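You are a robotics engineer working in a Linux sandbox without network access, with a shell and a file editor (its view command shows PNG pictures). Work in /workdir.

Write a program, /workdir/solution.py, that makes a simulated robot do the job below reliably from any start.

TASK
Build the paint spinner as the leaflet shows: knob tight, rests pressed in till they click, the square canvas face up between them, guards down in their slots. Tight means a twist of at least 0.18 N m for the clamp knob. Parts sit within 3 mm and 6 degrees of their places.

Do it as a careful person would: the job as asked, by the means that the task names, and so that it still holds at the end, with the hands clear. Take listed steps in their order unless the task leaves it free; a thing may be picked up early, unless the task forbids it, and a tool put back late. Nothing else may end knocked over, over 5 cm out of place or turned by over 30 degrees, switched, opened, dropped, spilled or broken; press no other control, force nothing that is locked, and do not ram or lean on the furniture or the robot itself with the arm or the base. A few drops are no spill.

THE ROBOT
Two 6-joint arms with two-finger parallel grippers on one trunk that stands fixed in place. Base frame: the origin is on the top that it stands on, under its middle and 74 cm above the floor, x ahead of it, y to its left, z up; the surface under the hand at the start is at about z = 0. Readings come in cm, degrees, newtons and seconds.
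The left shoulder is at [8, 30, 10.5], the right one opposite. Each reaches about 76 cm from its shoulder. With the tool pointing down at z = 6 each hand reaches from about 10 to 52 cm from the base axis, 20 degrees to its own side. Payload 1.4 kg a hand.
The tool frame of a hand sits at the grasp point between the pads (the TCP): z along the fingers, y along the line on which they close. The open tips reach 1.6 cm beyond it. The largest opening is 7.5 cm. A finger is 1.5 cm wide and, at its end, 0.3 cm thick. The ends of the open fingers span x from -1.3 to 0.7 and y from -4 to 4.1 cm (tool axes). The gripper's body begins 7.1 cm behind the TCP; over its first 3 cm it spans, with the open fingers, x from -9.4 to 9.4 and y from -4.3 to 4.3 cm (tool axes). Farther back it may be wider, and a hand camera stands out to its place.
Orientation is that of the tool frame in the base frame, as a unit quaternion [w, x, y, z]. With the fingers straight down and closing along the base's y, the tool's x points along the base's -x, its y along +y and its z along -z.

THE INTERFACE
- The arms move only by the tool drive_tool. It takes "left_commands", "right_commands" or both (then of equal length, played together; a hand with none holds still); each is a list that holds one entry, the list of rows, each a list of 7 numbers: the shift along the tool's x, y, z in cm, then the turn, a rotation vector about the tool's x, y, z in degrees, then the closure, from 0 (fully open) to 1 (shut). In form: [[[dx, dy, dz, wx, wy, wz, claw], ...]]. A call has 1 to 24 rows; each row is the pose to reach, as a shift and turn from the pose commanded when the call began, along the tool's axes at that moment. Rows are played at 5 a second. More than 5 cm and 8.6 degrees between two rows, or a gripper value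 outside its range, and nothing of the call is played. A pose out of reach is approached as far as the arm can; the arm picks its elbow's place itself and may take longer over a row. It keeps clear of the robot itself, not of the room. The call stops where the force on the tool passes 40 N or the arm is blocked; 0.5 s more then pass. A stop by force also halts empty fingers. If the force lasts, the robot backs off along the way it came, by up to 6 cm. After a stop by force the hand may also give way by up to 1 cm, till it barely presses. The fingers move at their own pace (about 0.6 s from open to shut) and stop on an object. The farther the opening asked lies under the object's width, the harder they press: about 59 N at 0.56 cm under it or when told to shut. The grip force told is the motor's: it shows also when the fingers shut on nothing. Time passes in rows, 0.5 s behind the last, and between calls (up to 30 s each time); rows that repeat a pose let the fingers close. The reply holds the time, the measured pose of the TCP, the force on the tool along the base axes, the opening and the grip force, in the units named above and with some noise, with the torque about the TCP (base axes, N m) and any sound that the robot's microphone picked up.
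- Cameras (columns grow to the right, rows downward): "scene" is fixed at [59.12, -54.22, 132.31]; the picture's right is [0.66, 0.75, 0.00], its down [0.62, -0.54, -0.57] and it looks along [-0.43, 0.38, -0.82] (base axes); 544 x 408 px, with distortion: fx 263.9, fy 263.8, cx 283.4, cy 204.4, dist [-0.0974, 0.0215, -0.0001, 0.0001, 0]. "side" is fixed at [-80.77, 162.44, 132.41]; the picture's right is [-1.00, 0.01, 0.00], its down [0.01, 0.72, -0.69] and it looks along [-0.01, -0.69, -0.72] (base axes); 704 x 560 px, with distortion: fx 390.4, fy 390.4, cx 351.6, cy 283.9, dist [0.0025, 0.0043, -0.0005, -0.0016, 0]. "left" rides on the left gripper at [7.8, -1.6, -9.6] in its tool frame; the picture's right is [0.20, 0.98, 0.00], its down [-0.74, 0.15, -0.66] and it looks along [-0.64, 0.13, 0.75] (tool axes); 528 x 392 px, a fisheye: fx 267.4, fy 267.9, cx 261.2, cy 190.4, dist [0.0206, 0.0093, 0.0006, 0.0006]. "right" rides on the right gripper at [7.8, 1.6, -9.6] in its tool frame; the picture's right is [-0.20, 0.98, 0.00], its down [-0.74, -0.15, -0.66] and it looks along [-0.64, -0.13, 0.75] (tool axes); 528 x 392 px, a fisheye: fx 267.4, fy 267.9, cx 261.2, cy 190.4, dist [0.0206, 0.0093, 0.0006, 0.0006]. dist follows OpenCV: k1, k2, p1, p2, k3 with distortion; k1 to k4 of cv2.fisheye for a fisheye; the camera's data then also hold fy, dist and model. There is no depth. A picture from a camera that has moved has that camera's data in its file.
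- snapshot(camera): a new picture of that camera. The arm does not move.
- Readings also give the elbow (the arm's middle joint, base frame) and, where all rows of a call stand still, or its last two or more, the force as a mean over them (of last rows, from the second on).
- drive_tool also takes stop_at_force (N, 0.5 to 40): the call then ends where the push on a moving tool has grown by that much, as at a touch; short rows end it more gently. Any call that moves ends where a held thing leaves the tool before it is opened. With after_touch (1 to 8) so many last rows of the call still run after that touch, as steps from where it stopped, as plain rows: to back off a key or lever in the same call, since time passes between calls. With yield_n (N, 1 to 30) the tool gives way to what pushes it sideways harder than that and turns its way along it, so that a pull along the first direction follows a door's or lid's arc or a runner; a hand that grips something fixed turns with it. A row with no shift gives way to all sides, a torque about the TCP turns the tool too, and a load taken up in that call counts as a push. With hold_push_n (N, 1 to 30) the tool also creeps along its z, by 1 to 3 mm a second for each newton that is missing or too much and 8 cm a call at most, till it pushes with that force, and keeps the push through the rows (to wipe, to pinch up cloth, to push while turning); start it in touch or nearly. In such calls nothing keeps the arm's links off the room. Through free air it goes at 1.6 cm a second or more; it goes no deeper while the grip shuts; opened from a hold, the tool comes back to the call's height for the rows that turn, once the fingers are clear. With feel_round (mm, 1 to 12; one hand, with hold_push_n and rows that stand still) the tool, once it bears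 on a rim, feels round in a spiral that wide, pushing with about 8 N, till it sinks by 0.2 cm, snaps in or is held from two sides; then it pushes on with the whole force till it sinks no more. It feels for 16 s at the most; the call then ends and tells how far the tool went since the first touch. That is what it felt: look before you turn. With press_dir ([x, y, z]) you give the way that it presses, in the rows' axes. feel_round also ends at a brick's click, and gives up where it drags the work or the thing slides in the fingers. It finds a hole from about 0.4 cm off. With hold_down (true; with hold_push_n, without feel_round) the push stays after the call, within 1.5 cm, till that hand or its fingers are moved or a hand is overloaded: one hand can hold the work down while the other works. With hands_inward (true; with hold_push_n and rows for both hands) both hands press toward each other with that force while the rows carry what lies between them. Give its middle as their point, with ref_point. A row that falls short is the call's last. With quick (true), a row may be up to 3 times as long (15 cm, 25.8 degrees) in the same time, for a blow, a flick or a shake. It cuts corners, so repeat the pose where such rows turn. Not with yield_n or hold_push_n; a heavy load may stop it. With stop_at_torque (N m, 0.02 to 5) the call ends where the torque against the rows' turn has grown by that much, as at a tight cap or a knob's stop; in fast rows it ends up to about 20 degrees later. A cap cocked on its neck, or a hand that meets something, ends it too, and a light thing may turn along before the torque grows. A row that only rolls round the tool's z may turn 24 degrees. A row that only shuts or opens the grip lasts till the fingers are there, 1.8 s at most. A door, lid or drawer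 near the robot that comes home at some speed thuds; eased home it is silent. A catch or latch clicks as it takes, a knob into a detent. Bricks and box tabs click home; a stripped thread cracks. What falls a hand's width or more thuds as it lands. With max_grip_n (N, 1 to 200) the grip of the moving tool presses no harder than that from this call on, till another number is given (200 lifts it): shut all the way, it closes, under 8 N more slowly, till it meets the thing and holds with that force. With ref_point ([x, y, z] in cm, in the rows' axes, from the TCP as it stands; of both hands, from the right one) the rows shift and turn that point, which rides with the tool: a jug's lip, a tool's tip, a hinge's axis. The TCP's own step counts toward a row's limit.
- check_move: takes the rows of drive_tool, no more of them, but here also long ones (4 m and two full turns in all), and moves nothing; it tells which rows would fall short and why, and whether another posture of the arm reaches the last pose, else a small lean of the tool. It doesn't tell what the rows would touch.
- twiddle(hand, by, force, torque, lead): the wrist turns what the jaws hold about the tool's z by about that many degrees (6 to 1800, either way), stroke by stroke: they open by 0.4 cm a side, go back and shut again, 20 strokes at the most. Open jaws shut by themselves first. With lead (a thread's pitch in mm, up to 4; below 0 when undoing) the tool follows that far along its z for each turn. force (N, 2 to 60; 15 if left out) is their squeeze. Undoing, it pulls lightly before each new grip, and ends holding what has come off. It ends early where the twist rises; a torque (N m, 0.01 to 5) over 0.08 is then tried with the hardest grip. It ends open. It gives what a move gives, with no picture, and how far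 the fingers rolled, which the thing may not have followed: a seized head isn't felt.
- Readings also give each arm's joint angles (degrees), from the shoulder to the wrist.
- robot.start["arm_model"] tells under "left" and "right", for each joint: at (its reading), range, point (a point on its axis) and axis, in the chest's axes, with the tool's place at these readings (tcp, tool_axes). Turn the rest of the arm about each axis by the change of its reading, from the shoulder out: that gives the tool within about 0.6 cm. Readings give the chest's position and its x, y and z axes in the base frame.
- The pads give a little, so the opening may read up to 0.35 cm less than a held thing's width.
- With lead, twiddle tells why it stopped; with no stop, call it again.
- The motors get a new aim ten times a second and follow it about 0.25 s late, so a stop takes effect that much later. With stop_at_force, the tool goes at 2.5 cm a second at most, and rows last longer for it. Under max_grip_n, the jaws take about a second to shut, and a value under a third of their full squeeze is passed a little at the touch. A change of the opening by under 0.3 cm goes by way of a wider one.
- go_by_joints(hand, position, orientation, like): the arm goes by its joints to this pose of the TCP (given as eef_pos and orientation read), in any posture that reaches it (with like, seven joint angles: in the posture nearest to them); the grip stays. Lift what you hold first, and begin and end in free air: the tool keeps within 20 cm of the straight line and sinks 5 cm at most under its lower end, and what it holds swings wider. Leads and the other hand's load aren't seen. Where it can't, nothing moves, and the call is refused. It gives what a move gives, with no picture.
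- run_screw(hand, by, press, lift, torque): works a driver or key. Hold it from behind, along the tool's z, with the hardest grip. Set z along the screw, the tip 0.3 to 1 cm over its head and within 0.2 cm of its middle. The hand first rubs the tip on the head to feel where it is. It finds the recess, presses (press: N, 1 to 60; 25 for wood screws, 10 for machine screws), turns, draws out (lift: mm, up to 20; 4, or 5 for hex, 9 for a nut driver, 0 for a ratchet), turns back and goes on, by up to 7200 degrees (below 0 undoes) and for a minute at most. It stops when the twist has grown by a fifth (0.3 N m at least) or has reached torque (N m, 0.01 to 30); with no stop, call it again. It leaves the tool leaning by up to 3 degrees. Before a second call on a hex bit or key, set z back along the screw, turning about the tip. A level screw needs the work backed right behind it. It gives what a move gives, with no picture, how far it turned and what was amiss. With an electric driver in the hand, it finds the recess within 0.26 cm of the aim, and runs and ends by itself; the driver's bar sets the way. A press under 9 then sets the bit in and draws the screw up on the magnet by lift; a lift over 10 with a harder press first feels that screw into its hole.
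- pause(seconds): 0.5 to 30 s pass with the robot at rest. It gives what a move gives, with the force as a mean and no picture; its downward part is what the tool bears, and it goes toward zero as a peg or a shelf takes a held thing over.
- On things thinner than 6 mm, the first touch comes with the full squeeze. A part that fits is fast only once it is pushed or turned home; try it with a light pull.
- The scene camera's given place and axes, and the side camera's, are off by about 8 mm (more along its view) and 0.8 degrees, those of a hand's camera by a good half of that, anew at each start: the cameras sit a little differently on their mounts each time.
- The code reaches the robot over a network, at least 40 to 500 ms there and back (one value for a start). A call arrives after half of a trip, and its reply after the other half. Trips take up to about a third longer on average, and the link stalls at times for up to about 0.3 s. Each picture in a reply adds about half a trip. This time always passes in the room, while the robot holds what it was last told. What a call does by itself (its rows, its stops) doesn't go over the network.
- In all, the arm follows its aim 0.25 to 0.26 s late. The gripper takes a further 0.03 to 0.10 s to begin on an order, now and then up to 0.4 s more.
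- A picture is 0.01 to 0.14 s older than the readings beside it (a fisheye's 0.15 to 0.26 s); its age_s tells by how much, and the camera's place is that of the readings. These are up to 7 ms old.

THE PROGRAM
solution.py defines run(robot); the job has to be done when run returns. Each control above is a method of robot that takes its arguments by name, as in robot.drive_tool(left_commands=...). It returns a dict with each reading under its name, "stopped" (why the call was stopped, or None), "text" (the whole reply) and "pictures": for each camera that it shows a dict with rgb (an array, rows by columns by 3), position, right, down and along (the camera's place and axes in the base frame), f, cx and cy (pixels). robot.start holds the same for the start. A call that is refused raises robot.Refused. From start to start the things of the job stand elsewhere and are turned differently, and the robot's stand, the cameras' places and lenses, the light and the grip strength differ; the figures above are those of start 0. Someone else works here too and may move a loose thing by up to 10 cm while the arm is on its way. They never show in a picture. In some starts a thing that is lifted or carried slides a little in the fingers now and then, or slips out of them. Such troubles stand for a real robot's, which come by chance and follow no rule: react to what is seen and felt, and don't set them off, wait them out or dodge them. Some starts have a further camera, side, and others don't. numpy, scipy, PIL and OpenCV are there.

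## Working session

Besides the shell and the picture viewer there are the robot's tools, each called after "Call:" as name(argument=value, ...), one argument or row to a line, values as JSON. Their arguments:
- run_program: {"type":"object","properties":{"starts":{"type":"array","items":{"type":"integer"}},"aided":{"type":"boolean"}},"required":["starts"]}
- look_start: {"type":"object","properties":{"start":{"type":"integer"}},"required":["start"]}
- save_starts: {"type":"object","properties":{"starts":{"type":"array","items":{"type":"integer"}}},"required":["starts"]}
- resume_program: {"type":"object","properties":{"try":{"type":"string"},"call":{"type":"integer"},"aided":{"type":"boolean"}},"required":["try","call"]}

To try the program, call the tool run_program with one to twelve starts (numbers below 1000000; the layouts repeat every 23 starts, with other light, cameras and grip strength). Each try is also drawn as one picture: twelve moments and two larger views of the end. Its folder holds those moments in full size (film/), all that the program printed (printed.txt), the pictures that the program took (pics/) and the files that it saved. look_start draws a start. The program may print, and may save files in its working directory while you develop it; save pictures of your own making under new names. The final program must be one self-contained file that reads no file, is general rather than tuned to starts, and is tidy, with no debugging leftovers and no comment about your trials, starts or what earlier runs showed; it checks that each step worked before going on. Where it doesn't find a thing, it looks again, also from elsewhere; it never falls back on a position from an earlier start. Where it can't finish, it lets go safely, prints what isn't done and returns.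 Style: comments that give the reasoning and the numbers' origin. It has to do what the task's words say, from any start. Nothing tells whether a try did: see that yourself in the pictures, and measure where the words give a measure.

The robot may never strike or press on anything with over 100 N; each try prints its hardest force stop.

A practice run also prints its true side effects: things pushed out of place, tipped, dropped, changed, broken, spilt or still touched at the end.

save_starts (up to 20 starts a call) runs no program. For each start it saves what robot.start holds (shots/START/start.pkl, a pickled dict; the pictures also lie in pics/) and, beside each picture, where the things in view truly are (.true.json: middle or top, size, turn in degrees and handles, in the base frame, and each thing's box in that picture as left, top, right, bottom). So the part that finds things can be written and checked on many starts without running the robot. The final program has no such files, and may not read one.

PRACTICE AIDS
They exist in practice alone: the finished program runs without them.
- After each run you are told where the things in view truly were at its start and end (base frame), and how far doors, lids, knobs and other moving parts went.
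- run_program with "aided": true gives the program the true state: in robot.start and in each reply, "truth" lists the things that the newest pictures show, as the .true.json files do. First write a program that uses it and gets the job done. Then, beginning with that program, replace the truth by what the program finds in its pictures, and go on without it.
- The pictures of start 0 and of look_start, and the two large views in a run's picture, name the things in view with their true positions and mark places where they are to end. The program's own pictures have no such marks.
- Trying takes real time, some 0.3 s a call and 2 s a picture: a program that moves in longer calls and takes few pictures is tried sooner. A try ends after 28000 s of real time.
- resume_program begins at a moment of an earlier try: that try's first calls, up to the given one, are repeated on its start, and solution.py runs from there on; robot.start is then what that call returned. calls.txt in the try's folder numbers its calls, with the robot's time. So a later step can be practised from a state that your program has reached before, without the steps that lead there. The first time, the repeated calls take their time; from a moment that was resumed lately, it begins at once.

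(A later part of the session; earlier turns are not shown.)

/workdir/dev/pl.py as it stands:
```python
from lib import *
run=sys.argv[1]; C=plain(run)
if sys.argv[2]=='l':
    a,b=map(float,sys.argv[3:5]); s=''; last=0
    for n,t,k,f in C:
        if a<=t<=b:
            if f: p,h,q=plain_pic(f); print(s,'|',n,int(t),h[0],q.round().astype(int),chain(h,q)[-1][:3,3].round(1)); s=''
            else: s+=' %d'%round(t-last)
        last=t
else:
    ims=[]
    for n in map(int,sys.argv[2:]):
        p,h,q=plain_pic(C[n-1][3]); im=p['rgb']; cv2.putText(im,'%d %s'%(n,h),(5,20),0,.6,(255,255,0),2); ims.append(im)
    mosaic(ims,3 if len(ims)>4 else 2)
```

View /workdir/dev/a.png

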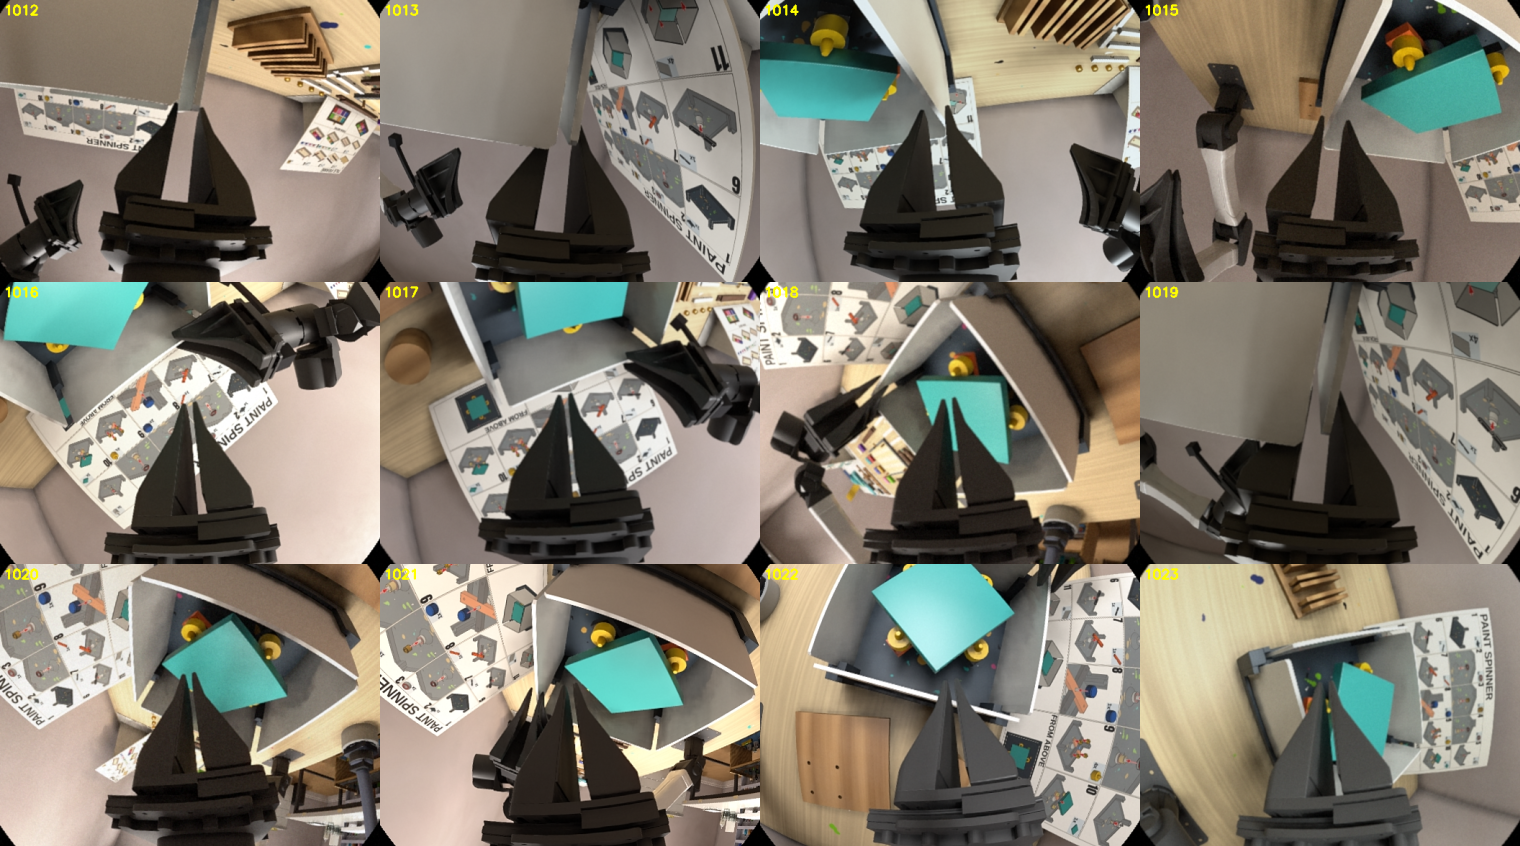

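```bash
cd /workdir/dev; python3 pl.py 034_start1018 l 860 1750 | cut -c1-130 | grep -v " l \[ *2[56] -2[56] " | awk 'NR<75'
```

```text
 4 5 1 4 5 1 4 3 1 2 3 1 1 1 1 1 2 2 | 432 902 r [ 42  32  62  78  -6 -65] [39.1 -3.6 12.8]
 | 433 902 l [-79  18 121  10 -64  25] [27.9 -0.7  7.9]
 4 | 435 906 r [  37   10   90   64  -24 -115] [36.5 -3.3 15.5]
 5 2 | 438 913 r [47 34 54 78 28 31] [39.8 -2.6 16. ]
 7 5 4 1 | 443 930 l [-53  34  62  75  -8 -60] [31.  -5.3 11.3]
 | 444 931 r [-20 -25  90  81  -1  -1] [ 25.1 -36.7  27.8]
 3 2 4 | 448 939 r [  1  10 117  71  -2   3] [ 24.  -29.1   5. ]
 3 | 450 942 r [  2   9 125  65  -3   4] [ 22.  -28.4   2.5]
 2 2 7 5 2 | 456 958 r [ 21  45  48  80 -25  90] [46.6 -2.2 13.7]
 2 2 2 | 460 964 r [ 22  45  52  79 -24  92] [46.1 -2.4 11.8]
 2 2 2 2 2 2 13 2 2 1 2 1 1 2 | 475 998 r [ 19  50  42  79 -27  87] [49.6 -2.9 12.6]
 | 476 998 l [-53  35  62  75  -8 -61] [31.5 -5.6 11.1]
 5 1 4 | 480 1008 r [30 37 48 82 11 49] [44.6 -7.7 15. ]
 5 2 | 483 1015 r [ 35  37  47  77 -13 -76] [46.3 -2.4 16.6]
 4 | 485 1018 r [ 39  24  79  36   8 -47] [49.  -1.8 15.7]
 5 2 | 488 1025 r [ 45   4 111  18  46 108] [44.8 -4.4 17.8]
 4 | 490 1030 r [-18 -11 102  82 -30  44] [ 29.3 -25.8  21.3]
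 4 | 492 1034 r [  6  38  73  80 -42  92] [ 44.6 -11.3  11.9]
 3 | 494 1037 r [ 23  33  50  82 -16  83] [43.9 -4.3 20.1]
 3 2 | 497 1041 r [-19   5  97  85 -43  36] [ 32.7 -25.   20.5]
 3 5 | 500 1049 l [-18  46  46  67  36 -62] [49.8  2.1 15.7]
 3 | 502 1052 l [-12  33  75  43  49 -87] [50.5  5.1 17.7]
 12 2 | 505 1066 l [-53  34  61  76  -8 -61] [31.  -5.5 11.6]
 | 506 1066 r [-20 -25  90  80   0   0] [ 25.4 -37.   28.1]
 2 2 2 4 | 511 1076 r [  2  21 103  75  -2   1] [ 29.1 -28.7   5. ]
 2 2 | 514 1080 r [  2  21 110  68  -2   1] [ 27.9 -28.7   2.4]
 2 2 5 5 1 | 520 1094 r [ 21  46  45  80 -25  89] [47.4 -1.8 13.8]
 2 2 2 2 | 525 1101 r [ 22  46  50  81 -23  92] [45.8 -2.3 11.3]
 2 2 2 2 2 12 2 2 1 2 1 1 2 | 539 1133 r [ 19  49  43  79 -27  87] [48.9 -2.9 12.6]
 | 540 1133 l [-52  35  62  75  -7 -62] [31.3 -5.5 10.5]
 9 3 9 2 | 545 1157 r [40 35 57 75 -2 -5] [39.1 -2.4 13.2]
 3 2 2 2 2 1 1 3 3 5 2 | 558 1181 l [-37  34  62  75  13  59] [40.4  3.7 11.3]
 | 559 1181 r [-19 -25  90  80   1   0] [ 25.3 -36.9  28.2]
 3 2 2 4 | 564 1190 r [-14  21 102  75  -1  -1] [ 28.8 -35.5   5.1]
 3 | 566 1193 r [-14  22 109  69  -1   0] [ 27.8 -35.1   2.4]
 2 2 4 | 570 1201 r [ 15  27  78  79 -24  68] [ 38.2 -10.3  13.2]
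 2 2 | 573 1205 r [ 17  28  80  75 -21  69] [38.4 -9.6 10.9]
 2 2 2 8 2 2 1 2 1 1 3 | 585 1230 r [ 15  30  74  80 -21  68] [ 39.3 -11.   12.1]
 | 586 1230 l [-37  35  58  78  13  59] [40.4  3.7 12.5]
 7 2 5 2 | 591 1246 r [ 40  34  58  77  -3 -19] [38.5 -3.3 13. ]
 2 2 2 2 4 1 1 3 3 5 1 | 604 1272 l [-51  30  65  74  -6 -45] [30.9 -3.5 12.9]
 | 605 1272 r [-19 -26  91  80   0   0] [ 25.4 -36.7  27.8]
 3 2 2 3 | 610 1281 r [-19   4 121  68  -1  -1] [ 22.7 -35.4   5.5]
 3 | 612 1284 r [-18   5 126  61  -1   0] [ 22.4 -35.    2.7]
 2 2 5 4 | 617 1297 r [ 22  34  64  73 -19 105] [46.  -4.2 13.8]
 2 2 2 2 | 622 1305 r [ 22  35  67  69 -18 106] [46.2 -3.9 11.4]
 2 2 2 2 9 2 2 1 2 1 1 3 | 635 1332 r [ 20  34  66  70 -20 104] [46.3 -4.6 13. ]
 | 636 1333 l [-52  31  60  79  -5 -45] [30.5 -3.7 14.2]
 4 4 | 639 1341 r [38 30 78 40 13 77] [47.   3.  10.3]
 5 4 | 642 1350 r [ 37  19 102   9 -29 -98] [46.2  5.4 12.7]
 2 | 644 1352 r [ 37  19 102  11 -29 -99] [46.2  5.2 12.5]
 12 3 | 647 1366 r [46 26 93 20 17 24] [43.3  4.1  7.1]
 3 2 | 650 1371 r [44 30 93 15 15 21] [45.2  4.5  4.8]
 2 2 | 653 1375 r [44 32 87 22 15 24] [44.7  4.6  4.9]
 2 2 5 4 2 1 1 2 5 | 663 1399 r [ 59  -2 120  43   3 -55] [25.7 -5.7  7.5]
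 5 3 | 666 1407 r [ 39   2 109  59  16  98] [31.8 -9.4  9.4]
 4 | 668 1411 r [  1  21 103  74 -37  85] [ 34.9 -16.    9.2]
 18 5 3 | 672 1437 r [ 41 -21 151  -7   4   6] [31.1 -9.1  6.8]
 3 | 674 1440 r [ 40 -10 148 -13   3   5] [33.6 -7.5  5.3]
 2 | 676 1442 r [ 40  -7 145 -15   3   4] [34.9 -6.8  5.3]
 2 | 678 1444 r [ 41 -10 148 -15   4   5] [33.6 -7.3  5. ]
 1 2 3 5 1 | 684 1457 r [ 30  25  72  76 -23  23] [34.  -4.6 15. ]
 4 | 686 1461 r [ 15  21  71  72 -49  54] [38.9 -6.  24.7]
 3 | 688 1464 r [  3  24  86  77 -42  66] [ 38.9 -13.8  14.8]
 4 | 690 1468 r [36 13 87 55 -8 80] [36.   0.1 16.5]
 8 | 692 1477 r [30 20 91 78  1 96] [ 32.3 -10.2   8.2]
 5 4 | 695 1485 r [ 38   6 104  67 -23 -93] [29.1 -8.7  9.5]
 2 | 697 1487 r [ 38   6 104  67 -23 -94] [29.3 -8.6  9.5]
 20 1 | 700 1508 r [ 42 -19 147   0   6   7] [30.9 -8.9  6.9]
 3 2 2 | 704 1514 r [ 40 -11 149 -13   3   4] [33.3 -7.6  5.3]
 2 2 | 707 1518 r [ 41 -11 149 -15   3   4] [33.5 -7.3  5.3]
 2 | 709 1520 r [ 41 -11 149 -14   4   4] [33.2 -7.4  5.4]
 2 2 2 2 1 1 2 5 2 | 719 1540 r [ 39 -10 124  41  17  99] [32.3 -9.8  9.9]
 5 4 | 722 1549 r [  31   18   93   78  -31 -104] [31.1 -9.   8.9]
```

```bash
cd /workdir/dev; python3 pl.py 034_start1018 456 460 475 476 480 539; sed -n 460,476p ../runs/034_start1018/calls.txt | tr '\n' ';'
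```

```text
460 964.2 s snapshot;461 966.2 s drive_tool;462 967.8 s drive_tool;463 969.4 s drive_tool;464 970.9 s drive_tool;465 972.7 s drive_tool;466 974.5 s drive_tool;467 987.1 s drive_tool;468 988.9 s drive_tool;469 990.6 s drive_tool;470 991.8 s drive_tool;471 994.0 s drive_tool;472 994.9 s drive_tool;473 996.3 s drive_tool;474 998.5 s drive_tool;475 998.5 s snapshot;476 998.6 s snapshot;
```

View /workdir/dev/a.png

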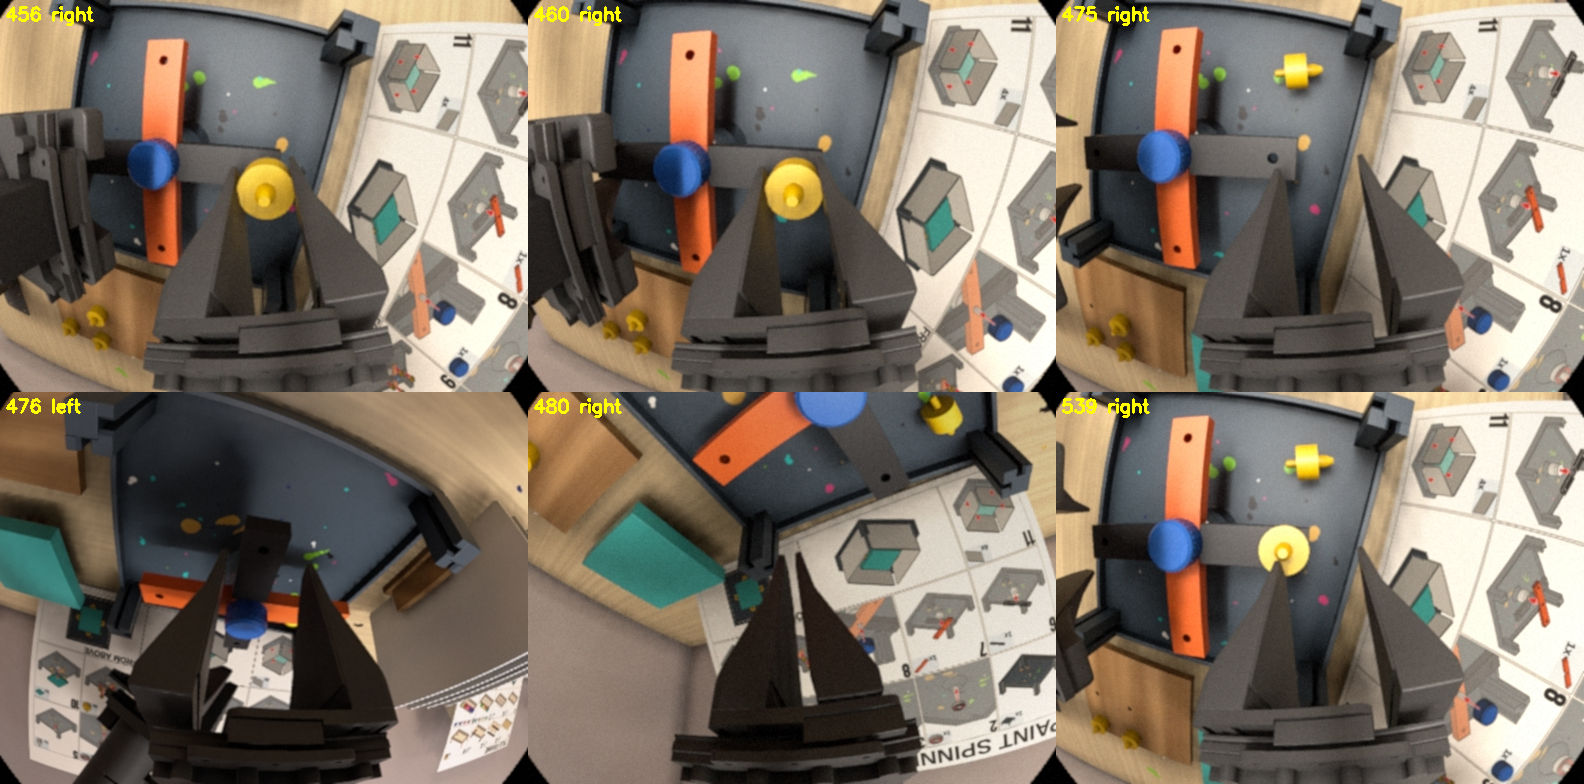

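```bash
cd /workdir; cmp solution.py dev/x/solution_034.py && echo same; wc solution.py; python3 -c "import ast;ast.parse(open('solution.py').read());print('ok')"; ls; ls -t runs 2>/dev/null | head
```

```text
same
  2843  19001 153924 solution.py
ok
dev
pics
runs
shots
solution.py
start0
034_start1018
034_start1016
034_start1015
034_start1020
034_start1014
034_start1023
034_start1021
034_start1022
034_start1012
034_start1017
```

Call:
run_program(
  starts=[1024,1025,1026,1027,1028,1029,1030,1031,1032,1033,1034],
)

```text
start 1024: the program ran to its end; ended at 1797 s after 810 calls; force stops 0; side effects: none; picture: runs/035_start1024/film.png
truly, at the start (base frame, cm): spinner base middle [39.7, 0.1, 3.8], turned -93.0 degrees; ball bearing middle [14.0, 10.4, 1.2], turned 26.0 degrees; ball bearing middle [6.4, -16.4, 0.4], turned 64.0 degrees; brass spacer middle [14.4, -10.5, 0.7], turned -176.0 degrees; spinner hub middle [29.3, -36.6, 3.1], turned 111.0 degrees; black spinner arm middle [53.5, 30.8, 0.6], turned -159.0 degrees; orange spinner arm middle [14.2, 8.6, 0.6], turned -163.0 degrees; square canvas middle [46.4, -23.8, 4.2], turned -87.0 degrees; splash guard middle [29.2, 31.5, 7.5], turned 1.0 degrees; splash guard middle [29.2, 27.0, 7.5], turned 1.0 degrees; splash guard middle [29.4, 23.3, 7.5], turned 1.0 degrees; splash guard middle [29.4, 19.2, 7.5], turned 1.0 degrees; clamp knob middle [35.3, -29.8, 2.2], turned 90.0 degrees; canvas rest middle [23.1, -24.0, 2.2], turned 90.0 degrees; canvas rest middle [28.9, -24.0, 2.2], turned 90.0 degrees; canvas rest middle [23.1, -29.8, 2.2], turned 90.0 degrees
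truly, at the end (base frame, cm): spinner base middle [39.7, 0.1, 3.8], turned -93.0 degrees; ball bearing middle [39.8, 0.1, 5.1], turned 61.0 degrees; spinner hub middle [39.9, 0.1, 6.0], turned -1.0 degrees; black spinner arm middle [40.0, 0.2, 7.1], turned -25.0 degrees; orange spinner arm middle [40.0, 0.2, 7.1], turned 63.0 degrees; square canvas middle [40.0, 0.2, 10.2], turned -28.0 degrees; splash guard middle [28.1, 0.9, 7.8], turned -93.0 degrees; splash guard middle [40.4, 11.8, 7.8], turned -4.0 degrees; splash guard middle [39.0, -11.6, 7.8], turned -4.0 degrees; splash guard middle [51.4, -0.7, 7.8], turned -93.0 degrees; clamp knob middle [39.9, 0.1, 8.6], turned -55.0 degrees; canvas rest middle [36.9, -6.0, 8.7], turned -148.0 degrees; canvas rest middle [33.7, 3.1, 8.7], turned -139.0 degrees; canvas rest middle [43.1, 6.4, 8.7], turned 178.0 degrees; canvas rest middle [46.3, -2.7, 8.7], turned 144.0 degrees; short frame rail middle [29.8, 47.1, 0.6], turned 0.0 degrees
The spinner is built.

start 1025: the program ran to its end; ended at 2312 s after 1044 calls; force stops 0; side effects: none; picture: runs/035_start1025/film.png
truly, at the start (base frame, cm): spinner base middle [39.5, -19.0, 3.8], turned -90.0 degrees; ball bearing middle [18.7, -18.8, 1.6], turned 62.0 degrees; ball bearing middle [16.5, -32.5, 1.2], turned -83.0 degrees; brass spacer middle [32.9, -36.6, 0.8], turned -73.0 degrees; spinner hub middle [24.4, -42.6, 4.3], turned 98.0 degrees; black spinner arm middle [13.0, -11.4, 0.6], turned 179.0 degrees; orange spinner arm middle [18.9, -24.4, 0.6], turned -95.0 degrees; square canvas middle [45.2, -44.7, 4.2], turned -71.0 degrees; splash guard middle [28.8, 11.4, 7.5], turned -8.0 degrees; splash guard middle [28.3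, 7.4, 7.5], turned -8.0 degrees; splash guard middle [27.8, 3.5, 7.5], turned -8.0 degrees; splash guard middle [27.3, -0.5, 7.5], turned -8.0 degrees; clamp knob middle [33.4, -53.0, 2.2], turned 171.0 degrees; canvas rest middle [19.9, -49.1, 2.2], turned 106.0 degrees; canvas rest middle [25.5, -47.4, 2.2], turned 106.0 degrees; canvas rest middle [21.6, -54.6, 2.2], turned 106.0 degrees
truly, at the end (base frame, cm): spinner base middle [39.5, -19.0, 3.8], turned -90.0 degrees; ball bearing middle [39.5, -19.0, 5.1], turned -81.0 degrees; spinner hub middle [39.6, -19.0, 6.0], turned -135.0 degrees; black spinner arm middle [39.6, -19.0, 7.1], turned -124.0 degrees; orange spinner arm middle [39.6, -18.9, 7.1], turned -34.0 degrees; square canvas middle [39.5, -18.9, 10.2], turned -34.0 degrees; splash guard middle [51.3, -19.0, 7.8], turned -90.0 degrees; splash guard middle [27.8, -19.1, 7.8], turned -90.0 degrees; splash guard middle [39.5, -7.3, 7.8], turned 0.0 degrees; splash guard middle [39.4, -30.7, 7.8], turned 0.0 degrees; clamp knob middle [39.6, -19.0, 8.6], turned -62.0 degrees; canvas rest middle [35.6, -24.7, 8.6], turned -17.0 degrees; canvas rest middle [43.5, -13.2, 8.7], turned 146.0 degrees; canvas rest middle [45.3, -22.8, 8.7], turned 30.0 degrees; canvas rest middle [33.8, -15.0, 8.7], turned -123.0 degrees; spinner parts board middle [25.9, -47.1, 0.6], turned -73.0 degrees
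Setback: the fingers meet something beside the spacer.
The spinner is built.

start 1026: the program ran to its end; ended at 1812 s after 883 calls; force stops 0; side effects: none; picture: runs/035_start1026/film.png
truly, at the start (base frame, cm): spinner base middle [38.7, -27.9, 3.8], turned -91.0 degrees; ball bearing middle [35.8, -48.9, 1.6], turned 118.0 degrees; ball bearing middle [9.6, -48.6, 0.4], turned 86.0 degrees; brass spacer middle [15.1, -45.7, 0.7], turned -150.0 degrees; spinner hub middle [47.6, -63.7, 3.1], turned 0.0 degrees; black spinner arm middle [20.5, -20.3, 0.6], turned 90.0 degrees; orange spinner arm middle [9.7, -12.6, 0.6], turned 119.0 degrees; square canvas middle [46.1, -52.1, 4.2], turned -90.0 degrees; splash guard middle [41.5, 2.3, 7.5], turned -6.0 degrees; splash guard middle [41.1, -1.7, 7.5], turned -6.0 degrees; splash guard middle [40.6, -5.7, 7.5], turned -6.0 degrees; splash guard middle [40.2, -9.6, 7.5], turned -6.0 degrees; clamp knob middle [33.5, -63.2, 2.2], turned 90.0 degrees; canvas rest middle [21.3, -57.5, 2.2], turned 90.0 degrees; canvas rest middle [27.1, -57.5, 2.2], turned 90.0 degrees; canvas rest middle [21.3, -63.3, 2.2], turned 90.0 degrees
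truly, at the end (base frame, cm): spinner base middle [38.7, -28.0, 3.8], turned -91.0 degrees; spinner hub middle [38.8, -28.0, 6.0], turned 136.0 degrees; black spinner arm middle [38.8, -28.0, 7.1], turned 45.0 degrees; orange spinner arm middle [38.8, -27.9, 7.1], turned 136.0 degrees; square canvas middle [38.8, -27.9, 10.2], turned -47.0 degrees; splash guard middle [39.0, -16.2, 7.8], turned -1.0 degrees; splash guard middle [50.5, -28.1, 7.8], turned -91.0 degrees; splash guard middle [27.1, -27.9, 7.8], turned -91.0 degrees; splash guard middle [38.6, -39.7, 7.8], turned -1.0 degrees; clamp knob middle [38.8, -28.0, 8.6], turned -152.0 degrees; canvas rest middle [43.7, -23.1, 8.7], turned 145.0 degrees; canvas rest middle [33.8, -23.1, 8.7], turned -121.0 degrees; canvas rest middle [33.9, -32.9, 8.7], turned -32.0 degrees; canvas rest middle [43.8, -32.8, 8.7], turned 74.0 degrees; long frame rail middle [22.8, 42.5, 0.6], turned -90.0 degrees; frame backboard middle [37.5, 42.5, 1.9], turned -90.0 degrees
Setback: stopped in row 7 (right hand): the held thing left the tool.
Setback: the black arm is no longer where it was.
Setback: the guard is no longer where it was.
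The spinner is built.

start 1027: the program ran to its end; ended at 1727 s after 840 calls; force stops 0; side effects: none; picture: runs/035_start1027/film.png
truly, at the start (base frame, cm): spinner base middle [39.5, -9.0, 3.8], turned -90.0 degrees; ball bearing middle [48.1, -49.9, 0.4], turned 96.0 degrees; brass spacer middle [15.8, -14.9, 0.7], turned 55.0 degrees; spinner hub middle [23.0, -13.9, 4.3], turned -172.0 degrees; black spinner arm middle [10.1, -14.2, 0.6], turned -141.0 degrees; orange spinner arm middle [22.2, -13.0, 0.6], turned -90.0 degrees; square canvas middle [46.8, -33.5, 4.2], turned -90.0 degrees; splash guard middle [45.6, 20.9, 7.5], turned -16.0 degrees; splash guard middle [44.5, 17.1, 7.5], turned -16.0 degrees; splash guard middle [43.4, 13.2, 7.5], turned -16.0 degrees; splash guard middle [42.3, 9.4, 7.5], turned -16.0 degrees; clamp knob middle [35.7, -39.8, 2.2], turned 86.0 degrees; canvas rest middle [24.0, -33.2, 2.2], turned 86.0 degrees; canvas rest middle [29.8, -33.6, 2.2], turned 86.0 degrees; canvas rest middle [23.6, -39.0, 2.2], turned 86.0 degrees; canvas rest middle [29.3, -39.4, 2.2], turned 86.0 degrees
truly, at the end (base frame, cm): spinner base middle [39.5, -9.0, 3.8], turned -90.0 degrees; spinner hub middle [39.5, -8.9, 6.0], turned 57.0 degrees; black spinner arm middle [39.4, -8.9, 7.1], turned 156.0 degrees; orange spinner arm middle [39.4, -8.9, 7.1], turned 66.0 degrees; square canvas middle [39.4, -8.9, 10.3], turned -23.0 degrees; splash guard middle [39.5, 2.7, 7.8], turned 0.0 degrees; splash guard middle [27.8, -9.1, 7.8], turned -90.0 degrees; splash guard middle [51.2, -8.9, 7.8], turned -90.0 degrees; splash guard middle [39.6, -20.7, 7.8], turned 0.0 degrees; clamp knob middle [39.5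, -8.9, 8.6], turned -1.0 degrees; canvas rest middle [36.6, -15.3, 8.7], turned -103.0 degrees; canvas rest middle [33.1, -6.1, 8.7], turned 177.0 degrees; canvas rest middle [42.2, -2.6, 8.7], turned 136.0 degrees; canvas rest middle [45.7, -11.7, 8.7], turned 31.0 degrees; short frame rail middle [29.8, 37.1, 0.6], turned 0.0 degrees; short frame rail middle [29.8, 42.5, 0.6], turned 0.0 degrees
Setback: a straight move leaves the right arm's reach.
The spinner is built.

start 1028: the program ran to its end; ended at 1996 s after 886 calls; force stops 0; side effects: none; picture: runs/035_start1028/film.png
truly, at the start (base frame, cm): spinner base middle [39.5, -29.0, 3.8], turned -90.0 degrees; ball bearing middle [32.0, -72.9, 0.4], turned 87.0 degrees; ball bearing middle [15.7, -47.2, 0.4], turned -125.0 degrees; brass spacer middle [40.9, -44.1, 0.7], turned -82.0 degrees; spinner hub middle [12.7, -39.8, 3.1], turned 168.0 degrees; black spinner arm middle [20.6, -7.1, 0.6], turned 70.0 degrees; orange spinner arm middle [20.3, -34.2, 0.6], turned -76.0 degrees; square canvas middle [46.2, -55.4, 4.2], turned -88.0 degrees; splash guard middle [37.3, 4.6, 7.5], turned 3.0 degrees; splash guard middle [37.5, 0.6, 7.5], turned 3.0 degrees; splash guard middle [37.7, -3.4, 7.5], turned 3.0 degrees; splash guard middle [37.9, -7.4, 7.5], turned 3.0 degrees; clamp knob middle [35.3, -59.8, 2.2], turned 90.0 degrees; canvas rest middle [23.1, -54.0, 2.2], turned 90.0 degrees; canvas rest middle [28.9, -54.0, 2.2], turned 90.0 degrees; canvas rest middle [23.1, -59.8, 2.2], turned 90.0 degrees
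truly, at the end (base frame, cm): spinner base middle [39.5, -29.0, 3.8], turned -90.0 degrees; spinner hub middle [39.6, -29.1, 6.0], turned -178.0 degrees; black spinner arm middle [39.7, -29.1, 7.1], turned 134.0 degrees; orange spinner arm middle [39.7, -29.1, 7.1], turned 43.0 degrees; square canvas middle [39.8, -29.1, 10.2], turned -49.0 degrees; splash guard middle [27.8, -29.1, 7.8], turned -90.0 degrees; splash guard middle [39.5, -17.3, 7.8], turned 0.0 degrees; splash guard middle [51.2, -29.0, 7.8], turned -90.0 degrees; splash guard middle [39.5, -40.7, 7.8], turned 0.0 degrees; canvas rest middle [34.6, -33.8, 8.7], turned -35.0 degrees; canvas rest middle [34.9, -24.1, 8.7], turned -127.0 degrees; long frame rail middle [22.8, 42.5, 0.6], turned -90.0 degrees; frame backboard middle [37.5, 42.5, 1.9], turned -90.0 degrees; spinner parts board middle [29.3, -53.9, 0.6], turned -89.0 degrees; short frame rail middle [29.8, 22.5, 0.6], turned 0.0 degrees; short frame rail middle [29.8, 17.1, 0.6], turned 0.0 degrees
Setback: the black arm is no longer where it was.
The spinner is built.

start 1029: the program ran to its end; ended at 1586 s after 788 calls; force stops 0; side effects: none; picture: runs/035_start1029/film.png
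truly, at the start (base frame, cm): spinner base middle [39.5, -9.0, 3.8], turned -90.0 degrees; ball bearing middle [42.4, -24.8, 0.4], turned 26.0 degrees; ball bearing middle [36.9, -33.5, 1.6], turned 113.0 degrees; brass spacer middle [15.0, -6.6, 0.7], turned 166.0 degrees; spinner hub middle [21.1, -9.4, 4.3], turned 110.0 degrees; black spinner arm middle [13.4, 8.8, 0.6], turned -179.0 degrees; orange spinner arm middle [21.4, -6.8, 0.6], turned -98.0 degrees; square canvas middle [46.8, -33.5, 4.2], turned -90.0 degrees; splash guard middle [44.7, 22.0, 7.5], turned 12.0 degrees; splash guard middle [45.5, 18.1, 7.5], turned 12.0 degrees; splash guard middle [46.3, 14.2, 7.5], turned 12.0 degrees; splash guard middle [47.1, 10.2, 7.5], turned 12.0 degrees; clamp knob middle [29.0, -44.8, 2.2], turned 67.0 degrees; canvas rest middle [20.1, -34.7, 2.2], turned 67.0 degrees; canvas rest middle [25.5, -37.0, 2.2], turned 67.0 degrees; canvas rest middle [17.8, -40.0, 2.2], turned 67.0 degrees
truly, at the end (base frame, cm): spinner base middle [39.5, -9.0, 3.8], turned -90.0 degrees; spinner hub middle [39.6, -8.9, 6.0], turned 142.0 degrees; black spinner arm middle [39.6, -8.9, 7.1], turned -131.0 degrees; orange spinner arm middle [39.6, -8.9, 7.1], turned -42.0 degrees; square canvas middle [39.5, -8.9, 10.2], turned -42.0 degrees; splash guard middle [27.8, -9.0, 7.8], turned -90.0 degrees; splash guard middle [39.4, 2.7, 7.8], turned 0.0 degrees; splash guard middle [51.3, -8.9, 7.8], turned -90.0 degrees; splash guard middle [39.4, -20.6, 7.8], turned 0.0 degrees; canvas rest middle [34.5, -4.2, 8.7], turned -171.0 degrees; canvas rest middle [44.7, -13.6, 8.7], turned 9.0 degrees; canvas rest middle [35.1, -14.1, 8.7], turned -95.0 degrees; spinner parts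 board middle [26.2, -37.1, 0.6], turned -112.0 degrees; short frame rail middle [29.8, 37.1, 0.6], turned 0.0 degrees; short frame rail middle [29.8, 42.5, 0.6], turned 0.0 degrees; long divider middle [34.3, 31.5, 0.5], turned 0.0 degrees
The spinner is built.

start 1030: the program ran to its end; ended at 1746 s after 834 calls; force stops 0; side effects: none; picture: runs/035_start1030/film.png
truly, at the start (base frame, cm): spinner base middle [39.5, -14.0, 3.8], turned -90.0 degrees; ball bearing middle [21.4, -22.6, 1.6], turned -175.0 degrees; brass spacer middle [38.3, -50.1, 0.7], turned 59.0 degrees; spinner hub middle [18.9, -16.2, 3.1], turned 13.0 degrees; black spinner arm middle [19.5, 9.4, 0.6], turned 90.0 degrees; orange spinner arm middle [22.2, -17.9, 0.6], turned -92.0 degrees; square canvas middle [41.1, -36.6, 4.2], turned -90.0 degrees; splash guard middle [37.3, 19.7, 7.5], turned 11.0 degrees; splash guard middle [38.1, 15.7, 7.5], turned 11.0 degrees; splash guard middle [38.9, 11.8, 7.5], turned 11.0 degrees; splash guard middle [39.6, 7.9, 7.5], turned 11.0 degrees; clamp knob middle [37.0, -44.5, 1.0], turned -2.0 degrees; canvas rest middle [16.2, -39.5, 2.2], turned 85.0 degrees; canvas rest middle [22.0, -39.9, 2.2], turned 85.0 degrees; canvas rest middle [15.7, -45.2, 2.2], turned 85.0 degrees; canvas rest middle [21.5, -45.7, 2.2], turned 85.0 degrees
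truly, at the end (base frame, cm): spinner base middle [39.5, -14.0, 3.8], turned -90.0 degrees; spinner hub middle [39.6, -14.0, 6.0], turned -115.0 degrees; black spinner arm middle [39.5, -14.1, 7.1], turned -126.0 degrees; orange spinner arm middle [39.5, -14.1, 7.1], turned 142.0 degrees; square canvas middle [39.4, -14.1, 10.2], turned -37.0 degrees; splash guard middle [27.8, -14.1, 7.8], turned -90.0 degrees; splash guard middle [51.2, -13.9, 7.8], turned -90.0 degrees; splash guard middle [39.5, -2.3, 7.8], turned 0.0 degrees; splash guard middle [39.6, -25.7, 7.8], turned 0.0 degrees; canvas rest middle [45.0, -18.4, 8.7], turned 74.0 degrees; canvas rest middle [43.6, -8.5, 8.7], turned 117.0 degrees; canvas rest middle [35.4, -19.7, 8.7], turned -48.0 degrees; canvas rest middle [34.0, -9.8, 8.7], turned -134.0 degrees; spinner parts board middle [22.5, -39.8, 0.6], turned -94.0 degrees; short frame rail middle [29.8, 37.5, 0.6], turned 0.0 degrees; short frame rail middle [29.8, 32.1, 0.6], turned 0.0 degrees
The spinner is built.

start 1031: the program ran to its end; ended at 1597 s after 779 calls; force stops 0; side effects: none; picture: runs/035_start1031/film.png
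truly, at the start (base frame, cm): spinner base middle [37.4, -12.7, 3.8], turned -90.0 degrees; ball bearing middle [14.4, -51.9, 0.4], turned 149.0 degrees; ball bearing middle [30.5, -57.2, 0.4], turned -34.0 degrees; brass spacer middle [37.8, -48.9, 0.7], turned -172.0 degrees; spinner hub middle [14.2, -28.1, 3.1], turned 176.0 degrees; black spinner arm middle [18.9, 9.1, 0.6], turned -50.0 degrees; orange spinner arm middle [9.6, -15.2, 0.6], turned -162.0 degrees; square canvas middle [46.6, -39.4, 4.2], turned -94.0 degrees; splash guard middle [47.6, 18.9, 7.5], turned 9.0 degrees; splash guard middle [48.3, 14.9, 7.5], turned 9.0 degrees; splash guard middle [48.9, 11.0, 7.5], turned 9.0 degrees; splash guard middle [49.5, 7.0, 7.5], turned 9.0 degrees; clamp knob middle [36.2, -41.9, 2.2], turned 169.0 degrees; canvas rest middle [22.0, -38.1, 2.2], turned 91.0 degrees; canvas rest middle [27.8, -37.9, 2.2], turned 91.0 degrees; canvas rest middle [22.1, -43.9, 2.2], turned 91.0 degrees
truly, at the end (base frame, cm): spinner base middle [37.4, -12.7, 3.8], turned -90.0 degrees; spinner hub middle [37.5, -12.8, 6.0], turned -26.0 degrees; black spinner arm middle [37.6, -12.8, 7.1], turned -36.0 degrees; orange spinner arm middle [37.6, -12.8, 7.1], turned -128.0 degrees; square canvas middle [37.6, -12.9, 10.2], turned -37.0 degrees; splash guard middle [25.7, -12.7, 7.8], turned -90.0 degrees; splash guard middle [37.5, -1.0, 7.8], turned 1.0 degrees; splash guard middle [49.2, -12.7, 7.8], turned -90.0 degrees; splash guard middle [37.6, -24.4, 7.8], turned 0.0 degrees; clamp knob middle [37.5, -12.8, 8.6], turned -77.0 degrees; canvas rest middle [32.0, -8.7, 8.7], turned -173.0 degrees; canvas rest middle [41.8, -7.3, 8.7], turned -125.0 degrees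; canvas rest middle [33.3, -18.3, 8.6], turned -54.0 degrees; canvas rest middle [43.2, -16.9, 8.6], turned 22.0 degrees; short frame rail middle [29.8, 37.5, 0.6], turned 0.0 degrees; short frame rail middle [29.8, 32.1, 0.6], turned 0.0 degrees
Setback: the spacer is no longer where it was.
The spinner is built.

start 1032: the program ran to its end; ended at 1721 s after 800 calls; force stops 0; side effects: none; picture: runs/035_start1032/film.png
truly, at the start (base frame, cm): spinner base middle [39.0, -8.8, 3.8], turned -89.0 degrees; ball bearing middle [19.4, -46.8, 0.4], turned 70.0 degrees; ball bearing middle [20.3, 3.9, 1.6], turned -180.0 degrees; brass spacer middle [41.9, -25.6, 0.7], turned 137.0 degrees; spinner hub middle [22.0, -16.2, 4.3], turned 99.0 degrees; black spinner arm middle [17.7, 10.2, 0.6], turned -59.0 degrees; orange spinner arm middle [21.5, -13.4, 0.6], turned -83.0 degrees; square canvas middle [43.9, -37.2, 4.2], turned -94.0 degrees; splash guard middle [48.1, 22.8, 7.5], turned -8.0 degrees; splash guard middle [47.5, 18.8, 7.5], turned -8.0 degrees; splash guard middle [47.0, 14.8, 7.5], turned -8.0 degrees; splash guard middle [46.4, 10.9, 7.5], turned -8.0 degrees; clamp knob middle [31.5, -38.5, 2.2], turned 91.0 degrees; canvas rest middle [20.5, -32.8, 2.2], turned 86.0 degrees; canvas rest middle [26.3, -33.2, 2.2], turned 86.0 degrees; canvas rest middle [20.2, -38.6, 2.2], turned 86.0 degrees
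truly, at the end (base frame, cm): spinner base middle [39.0, -8.9, 3.8], turned -89.0 degrees; spinner hub middle [38.9, -8.8, 6.0], turned -119.0 degrees; black spinner arm middle [38.9, -8.7, 7.1], turned -40.0 degrees; orange spinner arm middle [38.9, -8.7, 7.1], turned 51.0 degrees; square canvas middle [38.7, -8.7, 10.3], turned -38.0 degrees; splash guard middle [27.4, -9.0, 7.8], turned -89.0 degrees; splash guard middle [38.6, 2.9, 7.8], turned 1.0 degrees; splash guard middle [50.7, -8.6, 7.8], turned -88.0 degrees; splash guard middle [39.4, -20.6, 7.8], turned 1.0 degrees; clamp knob middle [38.9, -8.8, 8.6], turned -85.0 degrees; canvas rest middle [33.6, -4.2, 8.7], turned 176.0 degrees; canvas rest middle [44.2, -13.2, 8.7], turned 14.0 degrees; canvas rest middle [34.5, -14.1, 8.8], turned -74.0 degrees; spinner parts board middle [26.9, -32.9, 0.6], turned -94.0 degrees; short frame rail middle [29.8, 37.1, 0.6], turned 0.0 degrees; short frame rail middle [29.8, 42.5, 0.6], turned 0.0 degrees
The spinner is built.

start 1033: the program ran to its end; ended at 1821 s after 852 calls; force stops 0; side effects: none; picture: runs/035_start1033/film.png
truly, at the start (base frame, cm): spinner base middle [39.7, -19.1, 3.8], turned -89.0 degrees; ball bearing middle [4.0, -51.6, 0.4], turned 171.0 degrees; brass spacer middle [18.7, -23.8, 0.7], turned 87.0 degrees; spinner hub middle [26.7, -59.6, 3.1], turned 0.0 degrees; black spinner arm middle [23.6, 3.6, 0.6], turned 89.0 degrees; orange spinner arm middle [18.7, -11.3, 0.6], turned 86.0 degrees; square canvas middle [46.6, -44.3, 4.2], turned -89.0 degrees; splash guard middle [37.7, 12.9, 7.5], turned 2.0 degrees; splash guard middle [37.8, 8.9, 7.5], turned 2.0 degrees; splash guard middle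 [38.0, 4.9, 7.5], turned 2.0 degrees; splash guard middle [38.1, 0.9, 7.5], turned 2.0 degrees; clamp knob middle [36.4, -52.2, 2.2], turned 80.0 degrees; canvas rest middle [25.5, -44.3, 2.2], turned 80.0 degrees; canvas rest middle [31.2, -45.3, 2.2], turned 80.0 degrees; canvas rest middle [24.4, -50.0, 2.2], turned 80.0 degrees; canvas rest middle [30.1, -51.0, 2.2], turned 80.0 degrees
truly, at the end (base frame, cm): spinner base middle [39.7, -19.1, 3.8], turned -89.0 degrees; spinner hub middle [39.8, -19.1, 6.0], turned -111.0 degrees; black spinner arm middle [39.7, -19.1, 7.1], turned -126.0 degrees; orange spinner arm middle [39.7, -19.1, 7.1], turned -36.0 degrees; square canvas middle [39.8, -19.1, 10.2], turned -36.0 degrees; splash guard middle [51.4, -18.9, 7.8], turned -89.0 degrees; splash guard middle [28.0, -19.3, 7.8], turned -89.0 degrees; splash guard middle [39.5, -7.4, 7.8], turned 1.0 degrees; splash guard middle [39.9, -30.9, 7.8], turned 1.0 degrees; canvas rest middle [43.8, -13.5, 8.7], turned 114.0 degrees; canvas rest middle [35.7, -24.7, 8.7], turned -90.0 degrees; canvas rest middle [45.4, -23.2, 8.7], turned 41.0 degrees; canvas rest middle [34.1, -15.1, 8.7], turned -153.0 degrees; short frame rail middle [29.8, 32.5, 0.6], turned 0.0 degrees; spinner parts board middle [31.7, -45.1, 0.6], turned -100.0 degrees; short frame rail middle [29.8, 27.1, 0.6], turned 0.0 degrees
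Setback: the black arm is no longer where it was.
The spinner is built.

start 1034: the program ran to its end; ended at 1811 s after 814 calls; force stops 0; side effects: none; picture: runs/035_start1034/film.png
truly, at the start (base frame, cm): spinner base middle [38.0, -8.7, 3.8], turned -90.0 degrees; ball bearing middle [27.0, -47.3, 0.4], turned 120.0 degrees; spinner hub middle [16.0, -17.3, 3.1], turned 114.0 degrees; black spinner arm middle [20.9, 6.0, 0.6], turned -94.0 degrees; orange spinner arm middle [11.8, 4.8, 0.6], turned -107.0 degrees; square canvas middle [40.8, -32.1, 4.2], turned -79.0 degrees; splash guard middle [40.5, 22.4, 7.5], turned -25.0 degrees; splash guard middle [38.9, 18.4, 7.5], turned -25.0 degrees; splash guard middle [37.1, 15.1, 7.5], turned -25.0 degrees; splash guard middle [35.5, 11.5, 7.5], turned -25.0 degrees; clamp knob middle [39.3, -40.7, 1.0], turned 110.0 degrees; canvas rest middle [18.9, -34.3, 2.2], turned 97.0 degrees; canvas rest middle [24.7, -33.6, 2.2], turned 97.0 degrees; canvas rest middle [25.4, -39.4, 2.2], turned 97.0 degrees; long divider middle [34.3, 31.5, 0.5], turned 0.0 degrees; short divider middle [41.5, 38.8, 0.5], turned -90.0 degrees
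truly, at the end (base frame, cm): spinner base middle [38.0, -8.7, 3.8], turned -90.0 degrees; spinner hub middle [38.1, -8.7, 6.0], turned -56.0 degrees; black spinner arm middle [38.1, -8.7, 7.1], turned 67.0 degrees; orange spinner arm middle [38.1, -8.7, 7.1], turned 156.0 degrees; square canvas middle [38.0, -8.6, 10.2], turned -24.0 degrees; splash guard middle [26.3, -8.7, 7.8], turned -90.0 degrees; splash guard middle [38.0, -20.5, 7.8], turned -180.0 degrees; splash guard middle [37.9, 2.9, 7.8], turned 0.0 degrees; splash guard middle [49.7, -8.7, 7.8], turned -90.0 degrees; clamp knob middle [38.1, -8.7, 8.6], turned 166.0 degrees; canvas rest middle [35.4, -15.1, 8.7], turned -63.0 degrees; canvas rest middle [31.7, -5.8, 8.7], turned -101.0 degrees; canvas rest middle [40.8, -2.2, 8.7], turned 147.0 degrees; canvas rest middle [44.4, -11.5, 8.7], turned 43.0 degrees; short frame rail middle [29.8, 37.1, 0.6], turned 0.0 degrees; short frame rail middle [29.8, 42.5, 0.6], turned 0.0 degrees
The spinner is built.
```

```bash
cd /workdir; ls runs/035_start1028; ls runs/035_start1028/film; ls runs/035_start1028/pics | tail -8; cat runs/035_start1028/printed.txt; sed -n 1,40p dev/pl.py
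```

```text
calls.txt
film
film.png
pics
printed.txt
solution.py
00_0s.png
01_55s.png
02_100s.png
03_178s.png
04_334s.png
05_459s.png
06_718s.png
07_940s.png
08_1173s.png
09_1446s.png
10_1688s.png
11_1996s.png
938_right.json
938_right.png
939_left.json
939_left.png
945_right.json
945_right.png
946_left.json
946_left.png
Setback: the black arm is no longer where it was.
The spinner is built.
from lib import *
run=sys.argv[1]; C=plain(run)
if sys.argv[2]=='l':
    a,b=map(float,sys.argv[3:5]); s=''; last=0
    for n,t,k,f in C:
        if a<=t<=b:
            if f: p,h,q=plain_pic(f); print(s,'|',n,int(t),h[0],q.round().astype(int),chain(h,q)[-1][:3,3].round(1)); s=''
            else: s+=' %d'%round(t-last)
        last=t
else:
    ims=[]
    for n in map(int,sys.argv[2:]):
        p,h,q=plain_pic(C[n-1][3]); im=p['rgb']; cv2.putText(im,'%d %s'%(n,h),(5,20),0,.6,(255,255,0),2); ims.append(im)
    mosaic(ims,3 if len(ims)>4 else 2)
```

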